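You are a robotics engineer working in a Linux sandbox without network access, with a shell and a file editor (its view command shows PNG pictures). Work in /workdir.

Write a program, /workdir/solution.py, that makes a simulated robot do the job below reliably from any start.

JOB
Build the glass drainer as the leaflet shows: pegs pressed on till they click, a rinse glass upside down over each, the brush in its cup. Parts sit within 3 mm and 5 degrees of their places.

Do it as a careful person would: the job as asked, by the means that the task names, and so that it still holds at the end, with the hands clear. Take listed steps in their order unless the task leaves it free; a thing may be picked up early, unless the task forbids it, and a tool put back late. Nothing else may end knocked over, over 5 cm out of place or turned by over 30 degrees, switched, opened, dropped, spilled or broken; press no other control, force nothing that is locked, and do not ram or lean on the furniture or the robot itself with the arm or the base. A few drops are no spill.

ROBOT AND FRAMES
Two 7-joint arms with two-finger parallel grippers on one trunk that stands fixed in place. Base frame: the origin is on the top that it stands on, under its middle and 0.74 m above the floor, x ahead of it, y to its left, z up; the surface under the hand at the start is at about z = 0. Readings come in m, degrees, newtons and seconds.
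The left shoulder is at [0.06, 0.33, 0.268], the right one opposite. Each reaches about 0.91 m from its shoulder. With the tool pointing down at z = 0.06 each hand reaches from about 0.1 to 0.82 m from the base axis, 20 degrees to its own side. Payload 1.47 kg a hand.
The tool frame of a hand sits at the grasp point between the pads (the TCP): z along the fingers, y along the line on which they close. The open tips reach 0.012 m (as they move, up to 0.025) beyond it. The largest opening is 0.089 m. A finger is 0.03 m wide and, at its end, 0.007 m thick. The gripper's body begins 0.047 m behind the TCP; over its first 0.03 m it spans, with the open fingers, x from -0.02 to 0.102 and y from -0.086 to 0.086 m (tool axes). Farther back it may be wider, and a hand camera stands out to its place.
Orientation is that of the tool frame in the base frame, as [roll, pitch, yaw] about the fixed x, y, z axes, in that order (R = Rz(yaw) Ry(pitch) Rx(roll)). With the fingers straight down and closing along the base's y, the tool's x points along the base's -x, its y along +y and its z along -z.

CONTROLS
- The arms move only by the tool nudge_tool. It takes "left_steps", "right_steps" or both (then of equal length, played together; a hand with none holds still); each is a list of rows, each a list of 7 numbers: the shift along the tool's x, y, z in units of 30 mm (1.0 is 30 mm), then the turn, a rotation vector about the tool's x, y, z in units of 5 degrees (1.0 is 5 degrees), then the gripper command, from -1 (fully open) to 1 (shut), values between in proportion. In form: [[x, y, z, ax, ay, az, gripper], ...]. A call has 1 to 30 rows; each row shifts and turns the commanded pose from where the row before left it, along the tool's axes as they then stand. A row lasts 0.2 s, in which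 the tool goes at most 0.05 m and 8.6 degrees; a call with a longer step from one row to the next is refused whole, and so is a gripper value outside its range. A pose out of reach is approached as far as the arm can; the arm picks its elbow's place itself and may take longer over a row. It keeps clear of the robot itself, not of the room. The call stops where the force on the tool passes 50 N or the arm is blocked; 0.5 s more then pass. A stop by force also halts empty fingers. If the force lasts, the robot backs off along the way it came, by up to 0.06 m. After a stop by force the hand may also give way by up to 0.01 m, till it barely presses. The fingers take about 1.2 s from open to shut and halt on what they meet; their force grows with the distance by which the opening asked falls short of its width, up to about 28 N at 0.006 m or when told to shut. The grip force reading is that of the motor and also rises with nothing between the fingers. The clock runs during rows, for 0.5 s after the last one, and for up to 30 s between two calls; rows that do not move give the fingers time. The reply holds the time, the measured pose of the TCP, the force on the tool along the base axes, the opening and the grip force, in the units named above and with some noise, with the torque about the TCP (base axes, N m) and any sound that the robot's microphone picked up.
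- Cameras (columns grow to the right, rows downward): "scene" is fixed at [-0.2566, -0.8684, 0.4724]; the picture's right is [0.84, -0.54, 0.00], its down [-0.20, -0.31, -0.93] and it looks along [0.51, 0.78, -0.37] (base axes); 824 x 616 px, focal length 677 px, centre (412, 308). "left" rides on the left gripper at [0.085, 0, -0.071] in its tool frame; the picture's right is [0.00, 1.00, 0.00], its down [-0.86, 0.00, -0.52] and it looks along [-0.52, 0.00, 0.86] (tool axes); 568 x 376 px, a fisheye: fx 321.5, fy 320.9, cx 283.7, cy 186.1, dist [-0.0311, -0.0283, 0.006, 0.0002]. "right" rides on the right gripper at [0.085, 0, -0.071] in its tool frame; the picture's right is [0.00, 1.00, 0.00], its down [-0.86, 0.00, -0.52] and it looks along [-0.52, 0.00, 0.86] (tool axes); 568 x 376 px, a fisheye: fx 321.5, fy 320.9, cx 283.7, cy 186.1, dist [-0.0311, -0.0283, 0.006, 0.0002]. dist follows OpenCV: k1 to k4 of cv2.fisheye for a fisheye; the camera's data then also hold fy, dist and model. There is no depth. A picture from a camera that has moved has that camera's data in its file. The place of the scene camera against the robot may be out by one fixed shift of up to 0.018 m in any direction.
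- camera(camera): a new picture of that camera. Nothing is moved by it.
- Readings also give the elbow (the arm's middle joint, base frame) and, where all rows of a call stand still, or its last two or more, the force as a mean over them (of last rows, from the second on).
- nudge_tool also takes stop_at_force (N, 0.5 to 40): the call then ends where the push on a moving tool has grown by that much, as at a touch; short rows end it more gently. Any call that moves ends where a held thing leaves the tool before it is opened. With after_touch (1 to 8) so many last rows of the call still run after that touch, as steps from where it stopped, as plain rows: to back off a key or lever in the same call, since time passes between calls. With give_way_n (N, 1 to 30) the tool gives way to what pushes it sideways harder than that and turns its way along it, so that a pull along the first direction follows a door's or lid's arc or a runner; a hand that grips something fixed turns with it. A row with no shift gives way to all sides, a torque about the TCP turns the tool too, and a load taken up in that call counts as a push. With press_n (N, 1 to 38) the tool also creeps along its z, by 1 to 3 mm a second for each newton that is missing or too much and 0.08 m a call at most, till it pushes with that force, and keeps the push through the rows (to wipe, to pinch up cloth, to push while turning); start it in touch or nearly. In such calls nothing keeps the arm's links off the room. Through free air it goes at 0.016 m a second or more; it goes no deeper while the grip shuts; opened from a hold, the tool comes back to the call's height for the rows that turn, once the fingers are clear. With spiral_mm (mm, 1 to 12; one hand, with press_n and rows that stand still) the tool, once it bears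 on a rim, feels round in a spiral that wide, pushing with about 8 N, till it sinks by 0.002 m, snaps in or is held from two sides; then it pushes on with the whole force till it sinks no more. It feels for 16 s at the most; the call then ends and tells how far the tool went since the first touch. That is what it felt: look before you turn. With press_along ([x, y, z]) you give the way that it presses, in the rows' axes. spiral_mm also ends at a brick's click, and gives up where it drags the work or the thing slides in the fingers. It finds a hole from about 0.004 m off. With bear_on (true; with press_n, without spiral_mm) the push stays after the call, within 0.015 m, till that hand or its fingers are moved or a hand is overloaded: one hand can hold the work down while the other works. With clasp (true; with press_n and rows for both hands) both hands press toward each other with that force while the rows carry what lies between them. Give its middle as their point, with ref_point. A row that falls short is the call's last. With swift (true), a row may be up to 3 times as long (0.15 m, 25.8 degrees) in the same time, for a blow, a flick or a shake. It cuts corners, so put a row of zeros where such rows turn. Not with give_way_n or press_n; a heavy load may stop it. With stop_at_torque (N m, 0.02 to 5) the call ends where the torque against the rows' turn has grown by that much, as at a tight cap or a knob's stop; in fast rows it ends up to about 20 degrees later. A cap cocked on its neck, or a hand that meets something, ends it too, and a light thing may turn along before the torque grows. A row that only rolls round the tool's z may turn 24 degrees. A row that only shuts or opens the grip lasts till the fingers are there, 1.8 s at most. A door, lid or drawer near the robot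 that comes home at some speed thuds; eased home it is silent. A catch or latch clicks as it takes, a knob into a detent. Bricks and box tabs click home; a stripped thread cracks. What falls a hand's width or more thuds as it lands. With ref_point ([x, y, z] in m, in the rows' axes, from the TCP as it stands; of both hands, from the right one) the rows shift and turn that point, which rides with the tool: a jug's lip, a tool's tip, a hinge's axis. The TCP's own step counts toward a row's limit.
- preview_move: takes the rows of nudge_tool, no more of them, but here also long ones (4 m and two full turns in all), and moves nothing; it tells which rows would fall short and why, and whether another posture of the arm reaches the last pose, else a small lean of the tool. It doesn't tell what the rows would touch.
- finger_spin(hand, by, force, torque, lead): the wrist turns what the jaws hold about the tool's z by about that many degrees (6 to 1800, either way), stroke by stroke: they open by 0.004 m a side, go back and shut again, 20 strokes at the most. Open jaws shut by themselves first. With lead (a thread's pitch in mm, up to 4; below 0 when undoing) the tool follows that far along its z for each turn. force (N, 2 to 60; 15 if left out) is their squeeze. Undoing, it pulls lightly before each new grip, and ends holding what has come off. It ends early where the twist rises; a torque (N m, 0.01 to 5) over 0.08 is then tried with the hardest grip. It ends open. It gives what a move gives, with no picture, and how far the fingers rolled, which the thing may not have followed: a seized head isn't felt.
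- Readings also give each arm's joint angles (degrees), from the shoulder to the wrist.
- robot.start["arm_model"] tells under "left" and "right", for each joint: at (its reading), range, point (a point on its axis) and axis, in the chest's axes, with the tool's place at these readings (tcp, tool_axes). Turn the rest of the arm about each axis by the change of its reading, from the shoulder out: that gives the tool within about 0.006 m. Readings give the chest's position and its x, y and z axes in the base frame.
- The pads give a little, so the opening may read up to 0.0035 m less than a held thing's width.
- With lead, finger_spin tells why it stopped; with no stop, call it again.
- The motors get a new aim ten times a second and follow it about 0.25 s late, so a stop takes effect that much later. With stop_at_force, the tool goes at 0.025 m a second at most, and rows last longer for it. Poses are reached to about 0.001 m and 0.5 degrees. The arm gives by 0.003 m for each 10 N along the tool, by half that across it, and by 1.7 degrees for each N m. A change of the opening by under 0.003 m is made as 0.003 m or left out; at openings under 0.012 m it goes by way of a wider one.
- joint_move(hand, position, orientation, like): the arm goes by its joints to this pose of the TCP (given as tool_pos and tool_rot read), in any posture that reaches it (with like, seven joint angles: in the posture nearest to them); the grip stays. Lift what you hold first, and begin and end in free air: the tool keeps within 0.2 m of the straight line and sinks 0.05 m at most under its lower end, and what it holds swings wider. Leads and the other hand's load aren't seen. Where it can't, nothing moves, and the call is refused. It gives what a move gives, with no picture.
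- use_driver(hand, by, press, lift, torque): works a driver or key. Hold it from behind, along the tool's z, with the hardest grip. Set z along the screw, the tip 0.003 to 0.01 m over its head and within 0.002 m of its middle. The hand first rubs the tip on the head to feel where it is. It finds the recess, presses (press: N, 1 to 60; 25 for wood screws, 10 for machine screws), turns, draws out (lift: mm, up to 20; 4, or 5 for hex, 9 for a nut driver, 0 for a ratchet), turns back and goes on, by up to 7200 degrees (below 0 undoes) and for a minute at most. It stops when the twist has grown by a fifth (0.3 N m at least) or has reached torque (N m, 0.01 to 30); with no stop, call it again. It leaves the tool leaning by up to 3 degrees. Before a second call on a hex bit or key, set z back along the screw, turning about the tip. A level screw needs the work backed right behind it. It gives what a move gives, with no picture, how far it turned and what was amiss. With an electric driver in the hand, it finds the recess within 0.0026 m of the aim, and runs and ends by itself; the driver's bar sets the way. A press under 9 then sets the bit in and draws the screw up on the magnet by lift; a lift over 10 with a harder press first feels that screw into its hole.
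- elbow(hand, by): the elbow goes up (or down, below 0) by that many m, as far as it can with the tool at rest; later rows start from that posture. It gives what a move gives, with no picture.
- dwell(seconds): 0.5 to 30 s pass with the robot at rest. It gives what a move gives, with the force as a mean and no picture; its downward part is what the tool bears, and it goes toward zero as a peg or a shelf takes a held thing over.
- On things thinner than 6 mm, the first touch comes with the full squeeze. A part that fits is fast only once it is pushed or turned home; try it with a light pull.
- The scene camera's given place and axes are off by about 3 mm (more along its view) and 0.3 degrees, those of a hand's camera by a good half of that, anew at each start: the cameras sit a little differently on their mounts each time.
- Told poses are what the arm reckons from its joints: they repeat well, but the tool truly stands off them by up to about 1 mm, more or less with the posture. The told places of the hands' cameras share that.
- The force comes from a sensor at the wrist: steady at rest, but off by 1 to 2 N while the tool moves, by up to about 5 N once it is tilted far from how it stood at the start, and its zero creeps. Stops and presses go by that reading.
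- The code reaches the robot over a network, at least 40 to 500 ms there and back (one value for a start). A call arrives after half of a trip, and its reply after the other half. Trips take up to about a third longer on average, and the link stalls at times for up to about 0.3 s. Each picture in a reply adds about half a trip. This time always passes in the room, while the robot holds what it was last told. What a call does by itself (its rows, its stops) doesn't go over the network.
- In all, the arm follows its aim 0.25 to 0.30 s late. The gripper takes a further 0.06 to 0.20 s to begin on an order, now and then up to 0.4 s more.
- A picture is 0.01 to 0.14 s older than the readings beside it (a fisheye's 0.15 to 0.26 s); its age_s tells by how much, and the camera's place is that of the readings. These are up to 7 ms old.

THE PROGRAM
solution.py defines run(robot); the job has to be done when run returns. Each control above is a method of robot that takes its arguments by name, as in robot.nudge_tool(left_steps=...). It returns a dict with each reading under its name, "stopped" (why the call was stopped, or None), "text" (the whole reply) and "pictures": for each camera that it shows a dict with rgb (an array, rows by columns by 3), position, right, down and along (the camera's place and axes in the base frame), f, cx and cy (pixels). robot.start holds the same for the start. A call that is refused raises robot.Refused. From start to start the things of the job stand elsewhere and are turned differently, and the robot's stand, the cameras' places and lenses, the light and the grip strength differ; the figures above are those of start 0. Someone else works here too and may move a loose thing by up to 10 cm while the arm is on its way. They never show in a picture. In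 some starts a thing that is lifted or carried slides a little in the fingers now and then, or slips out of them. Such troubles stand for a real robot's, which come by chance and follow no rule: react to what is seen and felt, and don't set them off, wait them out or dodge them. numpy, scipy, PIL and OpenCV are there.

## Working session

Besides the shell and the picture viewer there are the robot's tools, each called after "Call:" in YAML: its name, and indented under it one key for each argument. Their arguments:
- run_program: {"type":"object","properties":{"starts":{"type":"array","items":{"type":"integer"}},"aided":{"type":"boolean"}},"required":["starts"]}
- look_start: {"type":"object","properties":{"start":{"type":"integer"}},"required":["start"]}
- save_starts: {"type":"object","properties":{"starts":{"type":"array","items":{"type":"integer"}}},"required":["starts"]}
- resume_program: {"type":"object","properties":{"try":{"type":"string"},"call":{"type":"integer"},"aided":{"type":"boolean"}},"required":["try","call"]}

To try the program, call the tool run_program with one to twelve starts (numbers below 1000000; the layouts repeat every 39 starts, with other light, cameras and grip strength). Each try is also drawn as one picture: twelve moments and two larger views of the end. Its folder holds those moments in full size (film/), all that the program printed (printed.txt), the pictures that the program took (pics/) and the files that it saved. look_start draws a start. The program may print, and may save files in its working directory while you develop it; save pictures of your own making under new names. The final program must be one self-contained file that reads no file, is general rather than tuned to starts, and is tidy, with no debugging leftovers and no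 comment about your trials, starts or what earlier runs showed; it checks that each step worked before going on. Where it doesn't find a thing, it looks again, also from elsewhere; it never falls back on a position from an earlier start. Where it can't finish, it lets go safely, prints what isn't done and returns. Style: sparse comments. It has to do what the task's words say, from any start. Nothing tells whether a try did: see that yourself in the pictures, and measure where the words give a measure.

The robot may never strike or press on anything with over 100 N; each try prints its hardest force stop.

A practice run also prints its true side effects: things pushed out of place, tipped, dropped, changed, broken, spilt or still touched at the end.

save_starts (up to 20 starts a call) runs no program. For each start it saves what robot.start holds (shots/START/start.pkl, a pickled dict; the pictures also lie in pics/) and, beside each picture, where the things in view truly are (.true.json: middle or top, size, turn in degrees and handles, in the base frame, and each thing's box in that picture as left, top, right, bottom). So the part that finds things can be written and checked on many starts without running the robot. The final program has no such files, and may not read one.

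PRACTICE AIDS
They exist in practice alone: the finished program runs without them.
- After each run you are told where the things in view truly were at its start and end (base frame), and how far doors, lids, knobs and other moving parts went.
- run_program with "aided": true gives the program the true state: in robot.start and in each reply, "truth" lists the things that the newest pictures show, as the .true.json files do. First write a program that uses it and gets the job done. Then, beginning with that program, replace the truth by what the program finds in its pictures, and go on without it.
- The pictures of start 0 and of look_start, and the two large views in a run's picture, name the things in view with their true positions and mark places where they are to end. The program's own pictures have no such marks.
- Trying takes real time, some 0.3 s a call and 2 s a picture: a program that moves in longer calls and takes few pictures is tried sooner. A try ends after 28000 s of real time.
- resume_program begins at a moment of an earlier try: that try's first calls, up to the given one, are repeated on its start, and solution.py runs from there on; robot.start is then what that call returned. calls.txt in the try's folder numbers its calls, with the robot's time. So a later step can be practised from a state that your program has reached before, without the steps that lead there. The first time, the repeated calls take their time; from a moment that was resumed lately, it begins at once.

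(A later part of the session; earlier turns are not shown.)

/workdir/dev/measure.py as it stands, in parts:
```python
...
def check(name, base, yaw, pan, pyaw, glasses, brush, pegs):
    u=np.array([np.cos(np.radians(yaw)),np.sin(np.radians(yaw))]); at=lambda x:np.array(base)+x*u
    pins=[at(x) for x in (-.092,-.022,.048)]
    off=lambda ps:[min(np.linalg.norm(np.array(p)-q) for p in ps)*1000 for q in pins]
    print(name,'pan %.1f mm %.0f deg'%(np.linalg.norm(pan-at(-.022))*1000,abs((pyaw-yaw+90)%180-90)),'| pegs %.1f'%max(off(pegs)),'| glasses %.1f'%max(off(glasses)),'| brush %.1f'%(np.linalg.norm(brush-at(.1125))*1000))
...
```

Call:
run_program:
  starts: [407,408,411,412,413,414,415,416,418,419,420,421]

```text
start 407: the program ran to its end; ended at 972 s after 492 calls; force stops 0; side effects: none; picture: runs/032_start407/film.png
truly, at the start (base frame, m): drip pan middle [0.306, 0.422, 0.009], turned 179.0 degrees; rinse glass middle [0.241, 0.028, 0.036], turned -139.0 degrees; rinse glass middle [0.169, 0.299, 0.036], turned -130.0 degrees; rinse glass middle [0.121, 0.088, 0.036], turned 16.0 degrees; glass brush middle [0.46, 0.073, 0.06], turned 22.0 degrees; drying peg middle [0.461, 0.554, 0.014], turned -80.0 degrees; drying peg middle [0.579, 0.224, 0.014], turned 165.0 degrees; drying peg middle [0.607, 0.464, 0.014], turned 107.0 degrees; kitchen roll middle [0.205, -0.46, 0.115], turned -135.0 degrees; drainer base middle [0.361, 0.205, 0.024], turned -135.0 degrees
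truly, at the end (base frame, m): drip pan middle [0.377, 0.221, 0.031], turned -135.0 degrees; rinse glass middle [0.327, 0.171, 0.062], turned 170.0 degrees; rinse glass middle [0.426, 0.27, 0.062], turned -90.0 degrees; rinse glass middle [0.377, 0.221, 0.062], turned -168.0 degrees; glass brush middle [0.282, 0.125, 0.082], turned 39.0 degrees; drying peg middle [0.376, 0.221, 0.054], turned -120.0 degrees; drying peg middle [0.426, 0.27, 0.054], turned 89.0 degrees; drying peg middle [0.327, 0.171, 0.054], turned -135.0 degrees; drainer base middle [0.361, 0.205, 0.024], turned -135.0 degrees
The drainer is built.

start 408: the program ran to its end; ended at 1154 s after 535 calls; force stops 0; side effects: none; picture: runs/032_start408/film.png
truly, at the start (base frame, m): drip pan middle [0.645, 0.507, 0.009], turned 172.0 degrees; rinse glass middle [0.277, 0.366, 0.036], turned 117.0 degrees; rinse glass middle [0.157, 0.047, 0.036], turned -102.0 degrees; rinse glass middle [0.306, -0.071, 0.036], turned 145.0 degrees; glass brush middle [0.278, 0.022, 0.06], turned -169.0 degrees; drying peg middle [0.59, 0.251, 0.014], turned -173.0 degrees; drying peg middle [0.358, 0.478, 0.014], turned -36.0 degrees; drying peg middle [0.466, 0.1, 0.014], turned -23.0 degrees; drainer base middle [0.396, 0.241, 0.024], turned -135.0 degrees; glass drainer leaflet middle [0.688, 0.089, 0.133], turned -132.0 degrees
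truly, at the end (base frame, m): drip pan middle [0.412, 0.257, 0.031], turned -135.0 degrees; rinse glass middle [0.411, 0.256, 0.062], turned 108.0 degrees; rinse glass middle [0.46, 0.306, 0.062], turned -90.0 degrees; rinse glass middle [0.363, 0.208, 0.062], turned -65.0 degrees; glass brush middle [0.318, 0.162, 0.082], turned 177.0 degrees; drying peg middle [0.411, 0.256, 0.054], turned 94.0 degrees; drying peg middle [0.362, 0.207, 0.054], turned 78.0 degrees; drying peg middle [0.461, 0.306, 0.054], turned 87.0 degrees; drainer base middle [0.396, 0.241, 0.024], turned -135.0 degrees; glass drainer leaflet middle [0.688, 0.089, 0.133], turned -132.0 degrees; kitchen roll middle [0.241, -0.424, 0.115], turned -135.0 degrees
The drainer is built.

start 411: the program ran to its end; ended at 978 s after 501 calls; force stops 0; side effects: none; picture: runs/032_start411/film.png
truly, at the start (base frame, m): drip pan middle [0.441, 0.607, 0.009], turned 164.0 degrees; rinse glass middle [0.151, -0.125, 0.036], turned 160.0 degrees; rinse glass middle [0.244, 0.348, 0.036], turned 30.0 degrees; rinse glass middle [0.176, 0.101, 0.036], turned 114.0 degrees; glass brush middle [0.275, 0.051, 0.06], turned 95.0 degrees; drying peg middle [0.606, 0.632, 0.014], turned 143.0 degrees; drying peg middle [0.356, 0.428, 0.014], turned -31.0 degrees; drying peg middle [0.278, 0.257, 0.014], turned 149.0 degrees; glass drainer leaflet middle [0.608, 0.027, 0.133], turned -138.0 degrees; drainer base middle [0.396, 0.241, 0.024], turned -135.0 degrees
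truly, at the end (base frame, m): drip pan middle [0.411, 0.256, 0.031], turned 45.0 degrees; rinse glass middle [0.462, 0.304, 0.062], turned 57.0 degrees; rinse glass middle [0.363, 0.206, 0.062], turned -60.0 degrees; rinse glass middle [0.411, 0.255, 0.062], turned -142.0 degrees; glass brush middle [0.317, 0.161, 0.082], turned 30.0 degrees; drying peg middle [0.362, 0.207, 0.054], turned 113.0 degrees; drying peg middle [0.411, 0.256, 0.054], turned -118.0 degrees; drying peg middle [0.461, 0.306, 0.054], turned 165.0 degrees; drainer base middle [0.396, 0.241, 0.024], turned -135.0 degrees
The drainer is built.

start 412: the program ran to its end; ended at 901 s after 504 calls; force stops 0; side effects: none; picture: runs/032_start412/film.png
truly, at the start (base frame, m): drip pan middle [0.286, 0.079, 0.009], turned -156.0 degrees; rinse glass middle [0.142, -0.231, 0.036], turned 109.0 degrees; rinse glass middle [0.341, -0.528, 0.036], turned 31.0 degrees; rinse glass middle [0.194, -0.371, 0.036], turned 87.0 degrees; glass brush middle [0.208, -0.441, 0.06], turned 144.0 degrees; drying peg middle [0.444, -0.264, 0.014], turned -60.0 degrees; drying peg middle [0.14, -0.133, 0.014], turned -128.0 degrees; drying peg middle [0.421, -0.063, 0.014], turned 102.0 degrees; drainer base middle [0.31, -0.25, 0.024], turned -90.0 degrees; glass drainer leaflet middle [0.619, -0.338, 0.133], turned -89.0 degrees
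truly, at the end (base frame, m): drip pan middle [0.31, -0.229, 0.031], turned -90.0 degrees; rinse glass middle [0.31, -0.228, 0.062], turned 69.0 degrees; rinse glass middle [0.31, -0.299, 0.062], turned 116.0 degrees; rinse glass middle [0.31, -0.158, 0.062], turned 142.0 degrees; glass brush middle [0.31, -0.361, 0.082], turned 127.0 degrees; drying peg middle [0.31, -0.228, 0.054], turned 62.0 degrees; drying peg middle [0.31, -0.158, 0.054], turned 76.0 degrees; drying peg middle [0.31, -0.298, 0.054], turned 64.0 degrees; drainer base middle [0.31, -0.25, 0.024], turned -90.0 degrees; glass drainer leaflet middle [0.619, -0.338, 0.133], turned -89.0 degrees
The drainer is built.

start 413: the program ran to its end; ended at 775 s after 451 calls; force stops 0; side effects: none; picture: runs/032_start413/film.png
truly, at the start (base frame, m): drip pan middle [0.381, 0.475, 0.009], turned 137.0 degrees; rinse glass middle [0.311, 0.283, 0.036], turned 60.0 degrees; rinse glass middle [0.177, -0.114, 0.036], turned -42.0 degrees; rinse glass middle [0.231, -0.008, 0.036], turned -57.0 degrees; glass brush middle [0.16, 0.154, 0.06], turned 59.0 degrees; drying peg middle [0.562, 0.316, 0.014], turned -42.0 degrees; drying peg middle [0.558, 0.442, 0.014], turned -169.0 degrees; drying peg middle [0.267, 0.375, 0.014], turned -35.0 degrees; glass drainer leaflet middle [0.623, -0.025, 0.133], turned -133.0 degrees; drainer base middle [0.396, 0.17, 0.024], turned -135.0 degrees
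truly, at the end (base frame, m): drip pan middle [0.412, 0.184, 0.031], turned 45.0 degrees; rinse glass middle [0.411, 0.186, 0.062], turned -129.0 degrees; rinse glass middle [0.361, 0.135, 0.062], turned 82.0 degrees; rinse glass middle [0.462, 0.235, 0.062], turned -55.0 degrees; glass brush middle [0.316, 0.09, 0.082], turned -53.0 degrees; drying peg middle [0.362, 0.136, 0.054], turned -119.0 degrees; drying peg middle [0.412, 0.185, 0.054], turned -105.0 degrees; drying peg middle [0.461, 0.235, 0.054], turned 165.0 degrees; drainer base middle [0.396, 0.17, 0.024], turned -135.0 degrees; glass drainer leaflet middle [0.623, -0.025, 0.133], turned -133.0 degrees
The drainer is built.

start 414: the program ran to its end; ended at 951 s after 527 calls; force stops 0; side effects: none; picture: runs/032_start414/film.png
truly, at the start (base frame, m): drip pan middle [0.305, 0.222, 0.009], turned -32.0 degrees; rinse glass middle [0.311, -0.552, 0.036], turned -163.0 degrees; rinse glass middle [0.184, -0.367, 0.036], turned 83.0 degrees; rinse glass middle [0.183, -0.267, 0.036], turned -150.0 degrees; glass brush middle [0.441, -0.538, 0.06], turned -139.0 degrees; drying peg middle [0.435, -0.155, 0.014], turned -157.0 degrees; drying peg middle [0.247, -0.031, 0.014], turned -7.0 degrees; glass drainer leaflet middle [0.596, -0.373, 0.133], turned -87.0 degrees; drainer base middle [0.31, -0.25, 0.024], turned -90.0 degrees
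truly, at the end (base frame, m): drip pan middle [0.31, -0.229, 0.031], turned -90.0 degrees; rinse glass middle [0.311, -0.298, 0.062], turned -46.0 degrees; rinse glass middle [0.312, -0.158, 0.062], turned -96.0 degrees; rinse glass middle [0.31, -0.229, 0.062], turned 51.0 degrees; glass brush middle [0.311, -0.362, 0.082], turned -71.0 degrees; drying peg middle [0.31, -0.228, 0.054], turned 61.0 degrees; drying peg middle [0.31, -0.158, 0.054], turned 77.0 degrees; drying peg middle [0.31, -0.298, 0.054], turned 0.0 degrees; drainer base middle [0.31, -0.25, 0.024], turned -90.0 degrees; glass drainer leaflet middle [0.596, -0.373, 0.133], turned -87.0 degrees
The drainer is built.

start 415: the program ran to its end; ended at 1027 s after 488 calls; force stops 0; side effects: none; picture: runs/032_start415/film.png
truly, at the start (base frame, m): drip pan middle [0.504, 0.587, 0.009], turned 132.0 degrees; rinse glass middle [0.402, 0.474, 0.036], turned 153.0 degrees; rinse glass middle [0.263, 0.038, 0.036], turned 94.0 degrees; rinse glass middle [0.137, 0.001, 0.036], turned 49.0 degrees; glass brush middle [0.197, -0.086, 0.06], turned 0.0 degrees; drying peg middle [0.709, 0.333, 0.014], turned 55.0 degrees; drying peg middle [0.396, 0.091, 0.014], turned -104.0 degrees; drying peg middle [0.682, 0.459, 0.014], turned 122.0 degrees; glass drainer leaflet middle [0.568, 0.034, 0.133], turned -136.0 degrees; drainer base middle [0.396, 0.24, 0.024], turned -135.0 degrees
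truly, at the end (base frame, m): drip pan middle [0.412, 0.256, 0.031], turned 45.0 degrees; rinse glass middle [0.411, 0.256, 0.062], turned 13.0 degrees; rinse glass middle [0.362, 0.205, 0.062], turned -84.0 degrees; rinse glass middle [0.461, 0.305, 0.062], turned 60.0 degrees; glass brush middle [0.317, 0.161, 0.082], turned -29.0 degrees; drying peg middle [0.412, 0.256, 0.054], turned -119.0 degrees; drying peg middle [0.461, 0.305, 0.054], turned -90.0 degrees; drying peg middle [0.362, 0.206, 0.054], turned -136.0 degrees; glass drainer leaflet middle [0.568, 0.034, 0.133], turned -136.0 degrees; drainer base middle [0.396, 0.24, 0.024], turned -135.0 degrees
The drainer is built.

start 416: the program ran to its end; ended at 1051 s after 496 calls; force stops 0; side effects: none; picture: runs/032_start416/film.png
truly, at the start (base frame, m): drip pan middle [0.259, 0.4, 0.009], turned -147.0 degrees; rinse glass middle [0.194, 0.232, 0.036], turned 54.0 degrees; rinse glass middle [0.268, 0.021, 0.036], turned -150.0 degrees; rinse glass middle [0.13, -0.003, 0.036], turned -57.0 degrees; glass brush middle [0.371, -0.088, 0.06], turned 13.0 degrees; drying peg middle [0.577, 0.529, 0.014], turned 51.0 degrees; drying peg middle [0.698, 0.291, 0.014], turned -81.0 degrees; drying peg middle [0.475, 0.079, 0.014], turned -14.0 degrees; drainer base middle [0.396, 0.17, 0.024], turned -135.0 degrees; glass drainer leaflet middle [0.669, 0.009, 0.133], turned -130.0 degrees
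truly, at the end (base frame, m): drip pan middle [0.412, 0.186, 0.031], turned -135.0 degrees; rinse glass middle [0.363, 0.136, 0.062], turned -112.0 degrees; rinse glass middle [0.411, 0.186, 0.062], turned -14.0 degrees; rinse glass middle [0.461, 0.236, 0.062], turned -161.0 degrees; glass brush middle [0.318, 0.091, 0.082], turned 43.0 degrees; drying peg middle [0.362, 0.136, 0.054], turned -119.0 degrees; drying peg middle [0.461, 0.235, 0.054], turned -151.0 degrees; drying peg middle [0.411, 0.186, 0.054], turned -121.0 degrees; drainer base middle [0.396, 0.17, 0.024], turned -135.0 degrees; glass drainer leaflet middle [0.669, 0.009, 0.133], turned -130.0 degrees
The drainer is built.

start 418: the program ran to its end; ended at 937 s after 508 calls; force stops 0; side effects: none; picture: runs/032_start418/film.png
truly, at the start (base frame, m): drip pan middle [0.381, 0.493, 0.009], turned -150.0 degrees; rinse glass middle [0.155, 0.172, 0.036], turned -23.0 degrees; rinse glass middle [0.11, -0.097, 0.036], turned -106.0 degrees; rinse glass middle [0.344, -0.032, 0.036], turned 27.0 degrees; glass brush middle [0.298, 0.245, 0.06], turned -161.0 degrees; drying peg middle [0.717, 0.425, 0.014], turned -97.0 degrees; drying peg middle [0.526, 0.348, 0.014], turned -151.0 degrees; drying peg middle [0.605, 0.28, 0.014], turned -60.0 degrees; glass drainer leaflet middle [0.609, 0.078, 0.133], turned -136.0 degrees; drainer base middle [0.396, 0.17, 0.024], turned -135.0 degrees
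truly, at the end (base frame, m): drip pan middle [0.412, 0.186, 0.031], turned -135.0 degrees; rinse glass middle [0.362, 0.136, 0.062], turned 164.0 degrees; rinse glass middle [0.461, 0.234, 0.062], turned -36.0 degrees; rinse glass middle [0.411, 0.185, 0.062], turned 91.0 degrees; glass brush middle [0.316, 0.09, 0.082], turned -49.0 degrees; drying peg middle [0.411, 0.186, 0.054], turned -105.0 degrees; drying peg middle [0.362, 0.136, 0.054], turned -135.0 degrees; drying peg middle [0.461, 0.235, 0.054], turned -134.0 degrees; drainer base middle [0.396, 0.17, 0.024], turned -135.0 degrees; glass drainer leaflet middle [0.609, 0.078, 0.133], turned -136.0 degrees
The drainer is built.

start 419: the program ran to its end; ended at 937 s after 519 calls; force stops 0; side effects: none; picture: runs/032_start419/film.png
truly, at the start (base frame, m): drip pan middle [0.055, -0.143, 0.009], turned -155.0 degrees; rinse glass middle [0.76, -0.306, 0.036], turned 100.0 degrees; rinse glass middle [0.387, -0.461, 0.036], turned -93.0 degrees; rinse glass middle [0.471, -0.537, 0.036], turned 140.0 degrees; glass brush middle [0.539, -0.395, 0.06], turned -61.0 degrees; drying peg middle [0.444, -0.112, 0.014], turned 36.0 degrees; drying peg middle [0.293, -0.337, 0.014], turned -80.0 degrees; drying peg middle [0.282, -0.009, 0.014], turned 63.0 degrees; glass drainer leaflet middle [0.588, -0.004, 0.133], turned -54.0 degrees; drainer base middle [0.396, -0.24, 0.024], turned -45.0 degrees
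truly, at the end (base frame, m): drip pan middle [0.381, -0.226, 0.031], turned 135.0 degrees; rinse glass middle [0.381, -0.226, 0.062], turned 129.0 degrees; rinse glass middle [0.331, -0.175, 0.062], turned -126.0 degrees; rinse glass middle [0.431, -0.274, 0.062], turned 145.0 degrees; glass brush middle [0.474, -0.32, 0.082], turned 12.0 degrees; drying peg middle [0.331, -0.175, 0.054], turned 15.0 degrees; drying peg middle [0.38, -0.225, 0.054], turned 75.0 degrees; drying peg middle [0.43, -0.274, 0.054], turned 105.0 degrees; drainer base middle [0.396, -0.24, 0.024], turned -45.0 degrees; glass drainer leaflet middle [0.588, -0.004, 0.133], turned -54.0 degrees
The drainer is built.

start 420: the program ran to its end; ended at 1081 s after 528 calls; force stops 0; side effects: none; picture: runs/032_start420/film.png
truly, at the start (base frame, m): drip pan middle [0.516, 0.483, 0.009], turned -155.0 degrees; rinse glass middle [0.226, 0.325, 0.036], turned 138.0 degrees; rinse glass middle [0.164, 0.269, 0.036], turned 78.0 degrees; rinse glass middle [0.164, -0.093, 0.036], turned 177.0 degrees; glass brush middle [0.307, 0.088, 0.06], turned 55.0 degrees; drying peg middle [0.214, 0.505, 0.014], turned -94.0 degrees; drying peg middle [0.485, 0.191, 0.014], turned -54.0 degrees; drying peg middle [0.343, 0.482, 0.014], turned -52.0 degrees; glass drainer leaflet middle [0.564, 0.045, 0.133], turned -131.0 degrees; drainer base middle [0.325, 0.241, 0.024], turned -135.0 degrees
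truly, at the end (base frame, m): drip pan middle [0.341, 0.257, 0.031], turned -135.0 degrees; rinse glass middle [0.29, 0.207, 0.062], turned -150.0 degrees; rinse glass middle [0.39, 0.306, 0.062], turned -137.0 degrees; rinse glass middle [0.341, 0.256, 0.062], turned -128.0 degrees; glass brush middle [0.245, 0.161, 0.082], turned 110.0 degrees; drying peg middle [0.341, 0.256, 0.054], turned 158.0 degrees; drying peg middle [0.39, 0.306, 0.054], turned 123.0 degrees; drying peg middle [0.291, 0.207, 0.054], turned 103.0 degrees; drainer base middle [0.325, 0.241, 0.024], turned -135.0 degrees; glass drainer leaflet middle [0.564, 0.045, 0.133], turned -131.0 degrees
The drainer is built.

start 421: the program ran to its end; ended at 813 s after 451 calls; force stops 0; side effects: none; picture: runs/032_start421/film.png
truly, at the start (base frame, m): drip pan middle [0.525, 0.427, 0.009], turned 61.0 degrees; rinse glass middle [0.201, 0.121, 0.036], turned 87.0 degrees; rinse glass middle [0.284, 0.003, 0.036], turned 145.0 degrees; rinse glass middle [0.252, 0.206, 0.036], turned 116.0 degrees; glass brush middle [0.161, -0.023, 0.06], turned -60.0 degrees; drying peg middle [0.51, 0.126, 0.014], turned 92.0 degrees; drying peg middle [0.601, 0.314, 0.014], turned 117.0 degrees; drying peg middle [0.312, 0.352, 0.014], turned 27.0 degrees; glass drainer leaflet middle [0.563, -0.078, 0.133], turned -128.0 degrees; drainer base middle [0.396, 0.17, 0.024], turned -135.0 degrees
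truly, at the end (base frame, m): drip pan middle [0.411, 0.185, 0.031], turned 45.0 degrees; rinse glass middle [0.362, 0.136, 0.062], turned 143.0 degrees; rinse glass middle [0.461, 0.235, 0.062], turned -140.0 degrees; rinse glass middle [0.411, 0.185, 0.062], turned -176.0 degrees; glass brush middle [0.316, 0.091, 0.082], turned 19.0 degrees; drying peg middle [0.461, 0.235, 0.054], turned -15.0 degrees; drying peg middle [0.412, 0.185, 0.054], turned -56.0 degrees; drying peg middle [0.362, 0.136, 0.054], turned -80.0 degrees; drainer base middle [0.396, 0.17, 0.024], turned -135.0 degrees; glass drainer leaflet middle [0.563, -0.078, 0.133], turned -128.0 degrees
The drainer is built.
```

```bash
cd /workdir && cmp solution.py /tmp/solution_030.py && echo same && cd dev && python3 - <<'E'
from measure import check
check(407,(.361,.205),-135,(.377,.221),-135,[(.327,.171),(.426,.27),(.377,.221)],(.282,.125),[(.376,.221),(.426,.27),(.327,.171)])
check(408,(.396,.241),-135,(.412,.257),-135,[(.411,.256),(.46,.306),(.363,.208)],(.318,.162),[(.411,.256),(.362,.207),(.461,.306)])
check(411,(.396,.241),-135,(.411,.256),45,[(.462,.304),(.363,.206),(.411,.255)],(.317,.161),[(.362,.207),(.411,.256),(.461,.306)])
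check(412,(.31,-.25),-90,(.31,-.229),-90,[(.31,-.228),(.31,-.299),(.31,-.158)],(.31,-.361),[(.31,-.228),(.31,-.158),(.31,-.298)])
check(413,(.396,.17),-135,(.412,.184),45,[(.411,.186),(.361,.135),(.462,.235)],(.316,.09),[(.362,.136),(.412,.185),(.461,.235)])
check(414,(.31,-.25),-90,(.31,-.229),-90,[(.311,-.298),(.312,-.158),(.31,-.229)],(.311,-.362),[(.31,-.228),(.31,-.158),(.31,-.298)])
check(415,(.396,.24),-135,(.412,.256),45,[(.411,.256),(.362,.205),(.461,.305)],(.317,.161),[(.412,.256),(.461,.305),(.362,.206)])
check(416,(.396,.17),-135,(.412,.186),-135,[(.363,.136),(.411,.186),(.461,.236)],(.318,.091),[(.362,.136),(.461,.235),(.411,.186)])
check(418,(.396,.17),-135,(.412,.186),-135,[(.362,.136),(.461,.234),(.411,.185)],(.316,.09),[(.411,.186),(.362,.136),(.461,.235)])
check(419,(.396,-.24),-45,(.381,-.226),135,[(.381,-.226),(.331,-.175),(.431,-.274)],(.474,-.32),[(.331,-.175),(.38,-.225),(.43,-.274)])
check(420,(.325,.241),-135,(.341,.257),-135,[(.29,.207),(.39,.306),(.341,.256)],(.245,.161),[(.341,.256),(.39,.306),(.291,.207)])
check(421,(.396,.17),-135,(.411,.185),45,[(.362,.136),(.461,.235),(.411,.185)],(.316,.091),[(.461,.235),(.412,.185),(.362,.136)])
E
```

```text
same
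407 pan 0.6 mm 0 deg | pegs 0.7 | glasses 0.6 | brush 0.7
408 pan 0.6 mm 0 deg | pegs 0.8 | glasses 1.3 | brush 1.6
411 pan 0.8 mm 0 deg | pegs 0.8 | glasses 2.3 | brush 0.7
412 pan 1.0 mm 0 deg | pegs 0.0 | glasses 1.0 | brush 1.5
413 pan 1.6 mm 0 deg | pegs 0.7 | glasses 1.5 | brush 0.6
414 pan 1.0 mm 0 deg | pegs 0.0 | glasses 2.0 | brush 1.1
415 pan 0.6 mm 0 deg | pegs 0.6 | glasses 1.1 | brush 0.8
416 pan 0.6 mm 0 deg | pegs 0.7 | glasses 0.9 | brush 1.6
418 pan 0.6 mm 0 deg | pegs 0.7 | glasses 1.1 | brush 0.6
419 pan 1.7 mm 0 deg | pegs 0.7 | glasses 1.7 | brush 1.6
420 pan 0.6 mm 0 deg | pegs 0.7 | glasses 1.1 | brush 0.6
421 pan 0.8 mm 0 deg | pegs 0.7 | glasses 0.8 | brush 0.7
```

Call:
run_program:
  starts: [422,423,424]

```text
start 422: the program ran to its end; ended at 809 s after 449 calls; force stops 0; side effects: none; picture: runs/033_start422/film.png
truly, at the start (base frame, m): drip pan middle [0.395, 0.579, 0.009], turned -158.0 degrees; rinse glass middle [0.112, 0.056, 0.036], turned -173.0 degrees; rinse glass middle [0.319, 0.384, 0.036], turned 179.0 degrees; rinse glass middle [0.269, -0.007, 0.036], turned -56.0 degrees; glass brush middle [0.349, 0.04, 0.06], turned -135.0 degrees; drying peg middle [0.526, 0.414, 0.014], turned -70.0 degrees; drying peg middle [0.67, 0.471, 0.014], turned 78.0 degrees; drying peg middle [0.599, 0.258, 0.014], turned 52.0 degrees; glass drainer leaflet middle [0.622, 0.065, 0.133], turned -135.0 degrees; drainer base middle [0.396, 0.241, 0.024], turned -135.0 degrees
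truly, at the end (base frame, m): drip pan middle [0.412, 0.257, 0.031], turned -135.0 degrees; rinse glass middle [0.461, 0.305, 0.062], turned -15.0 degrees; rinse glass middle [0.411, 0.257, 0.062], turned -42.0 degrees; rinse glass middle [0.363, 0.206, 0.062], turned 178.0 degrees; glass brush middle [0.318, 0.161, 0.082], turned -106.0 degrees; drying peg middle [0.461, 0.306, 0.054], turned -133.0 degrees; drying peg middle [0.362, 0.207, 0.054], turned -120.0 degrees; drying peg middle [0.411, 0.256, 0.054], turned -104.0 degrees; drainer base middle [0.396, 0.241, 0.024], turned -135.0 degrees; glass drainer leaflet middle [0.622, 0.065, 0.133], turned -135.0 degrees
The drainer is built.

start 423: the program ran to its end; ended at 941 s after 483 calls; force stops 0; side effects: none; picture: runs/033_start423/film.png
truly, at the start (base frame, m): drip pan middle [0.369, 0.508, 0.009], turned 43.0 degrees; rinse glass middle [0.122, 0.119, 0.036], turned 53.0 degrees; rinse glass middle [0.217, 0.307, 0.036], turned 159.0 degrees; rinse glass middle [0.282, 0.083, 0.036], turned -52.0 degrees; glass brush middle [0.339, -0.02, 0.06], turned 76.0 degrees; drying peg middle [0.628, 0.314, 0.014], turned 77.0 degrees; drying peg middle [0.528, 0.215, 0.014], turned -175.0 degrees; drying peg middle [0.697, 0.477, 0.014], turned -38.0 degrees; glass drainer leaflet middle [0.646, 0.063, 0.133], turned -144.0 degrees; drainer base middle [0.396, 0.24, 0.024], turned -135.0 degrees
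truly, at the end (base frame, m): drip pan middle [0.411, 0.256, 0.031], turned 45.0 degrees; rinse glass middle [0.461, 0.305, 0.062], turned -42.0 degrees; rinse glass middle [0.412, 0.257, 0.062], turned -170.0 degrees; rinse glass middle [0.363, 0.205, 0.062], turned 66.0 degrees; glass brush middle [0.317, 0.162, 0.082], turned 87.0 degrees; drying peg middle [0.362, 0.206, 0.054], turned -1.0 degrees; drying peg middle [0.461, 0.305, 0.054], turned 45.0 degrees; drying peg middle [0.412, 0.256, 0.054], turned 14.0 degrees; drainer base middle [0.396, 0.24, 0.024], turned -135.0 degrees; glass drainer leaflet middle [0.646, 0.063, 0.133], turned -144.0 degrees
The drainer is built.

start 424: the program ran to its end; ended at 1000 s after 526 calls; force stops 0; side effects: none; picture: runs/033_start424/film.png
truly, at the start (base frame, m): drip pan middle [0.475, 0.523, 0.009], turned 125.0 degrees; rinse glass middle [0.205, 0.149, 0.036], turned 30.0 degrees; rinse glass middle [0.451, 0.069, 0.036], turned 2.0 degrees; rinse glass middle [0.29, -0.062, 0.036], turned 118.0 degrees; glass brush middle [0.163, 0.091, 0.06], turned -153.0 degrees; drying peg middle [0.556, 0.171, 0.014], turned -43.0 degrees; drying peg middle [0.332, 0.308, 0.014], turned -160.0 degrees; drying peg middle [0.61, 0.28, 0.014], turned -151.0 degrees; drainer base middle [0.396, 0.17, 0.024], turned -135.0 degrees; glass drainer leaflet middle [0.598, -0.046, 0.133], turned -135.0 degrees
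truly, at the end (base frame, m): drip pan middle [0.411, 0.185, 0.031], turned 45.0 degrees; rinse glass middle [0.461, 0.234, 0.062], turned -39.0 degrees; rinse glass middle [0.362, 0.137, 0.062], turned -99.0 degrees; rinse glass middle [0.412, 0.186, 0.062], turned -160.0 degrees; glass brush middle [0.317, 0.091, 0.082], turned -166.0 degrees; drying peg middle [0.461, 0.235, 0.054], turned 29.0 degrees; drying peg middle [0.362, 0.136, 0.054], turned 123.0 degrees; drying peg middle [0.411, 0.186, 0.054], turned -59.0 degrees; glass drainer leaflet middle [0.598, -0.046, 0.133], turned -135.0 degrees; drainer base middle [0.396, 0.17, 0.024], turned -135.0 degrees
The drainer is built.
```

```bash
cd /workdir && cmp solution.py runs/033_start424/solution.py && echo same && cd dev && python3 - <<'E'
from measure import check
check(422,(.396,.241),-135,(.412,.257),-135,[(.461,.305),(.411,.257),(.363,.206)],(.318,.161),[(.461,.306),(.362,.207),(.411,.256)])
check(423,(.396,.24),-135,(.411,.256),45,[(.461,.305),(.412,.257),(.363,.205)],(.317,.162),[(.362,.206),(.461,.305),(.412,.256)])
check(424,(.396,.17),-135,(.411,.185),45,[(.461,.234),(.362,.137),(.412,.186)],(.317,.091),[(.461,.235),(.362,.136),(.411,.186)])
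E
```

```text
same
422 pan 0.6 mm 0 deg | pegs 0.8 | glasses 1.4 | brush 1.6
423 pan 0.7 mm 0 deg | pegs 0.6 | glasses 1.5 | brush 1.6
424 pan 0.8 mm 0 deg | pegs 0.7 | glasses 1.1 | brush 0.8
```

View /workdir/runs/033_start424/film.png

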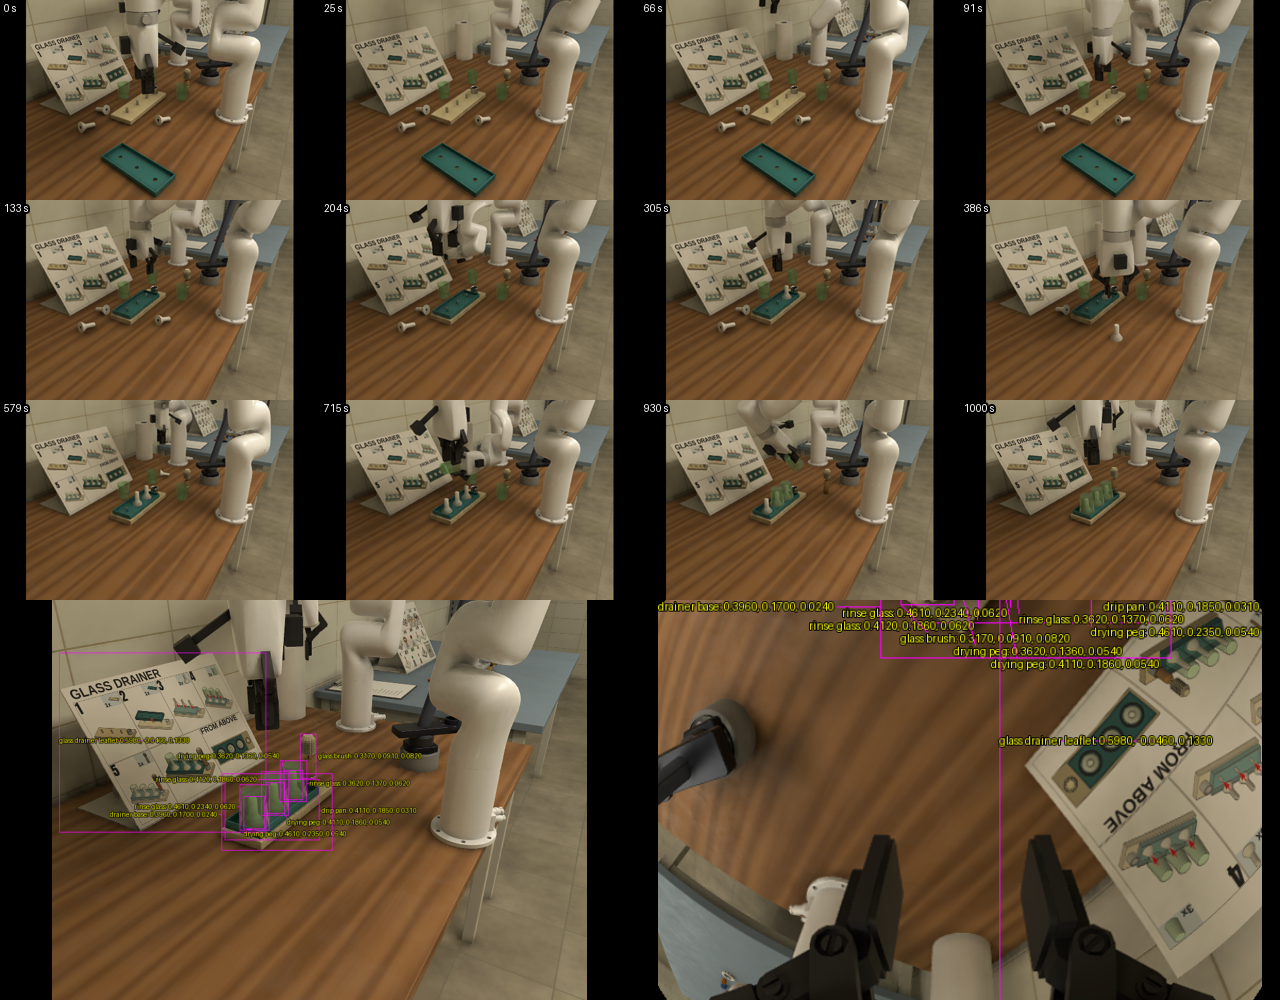

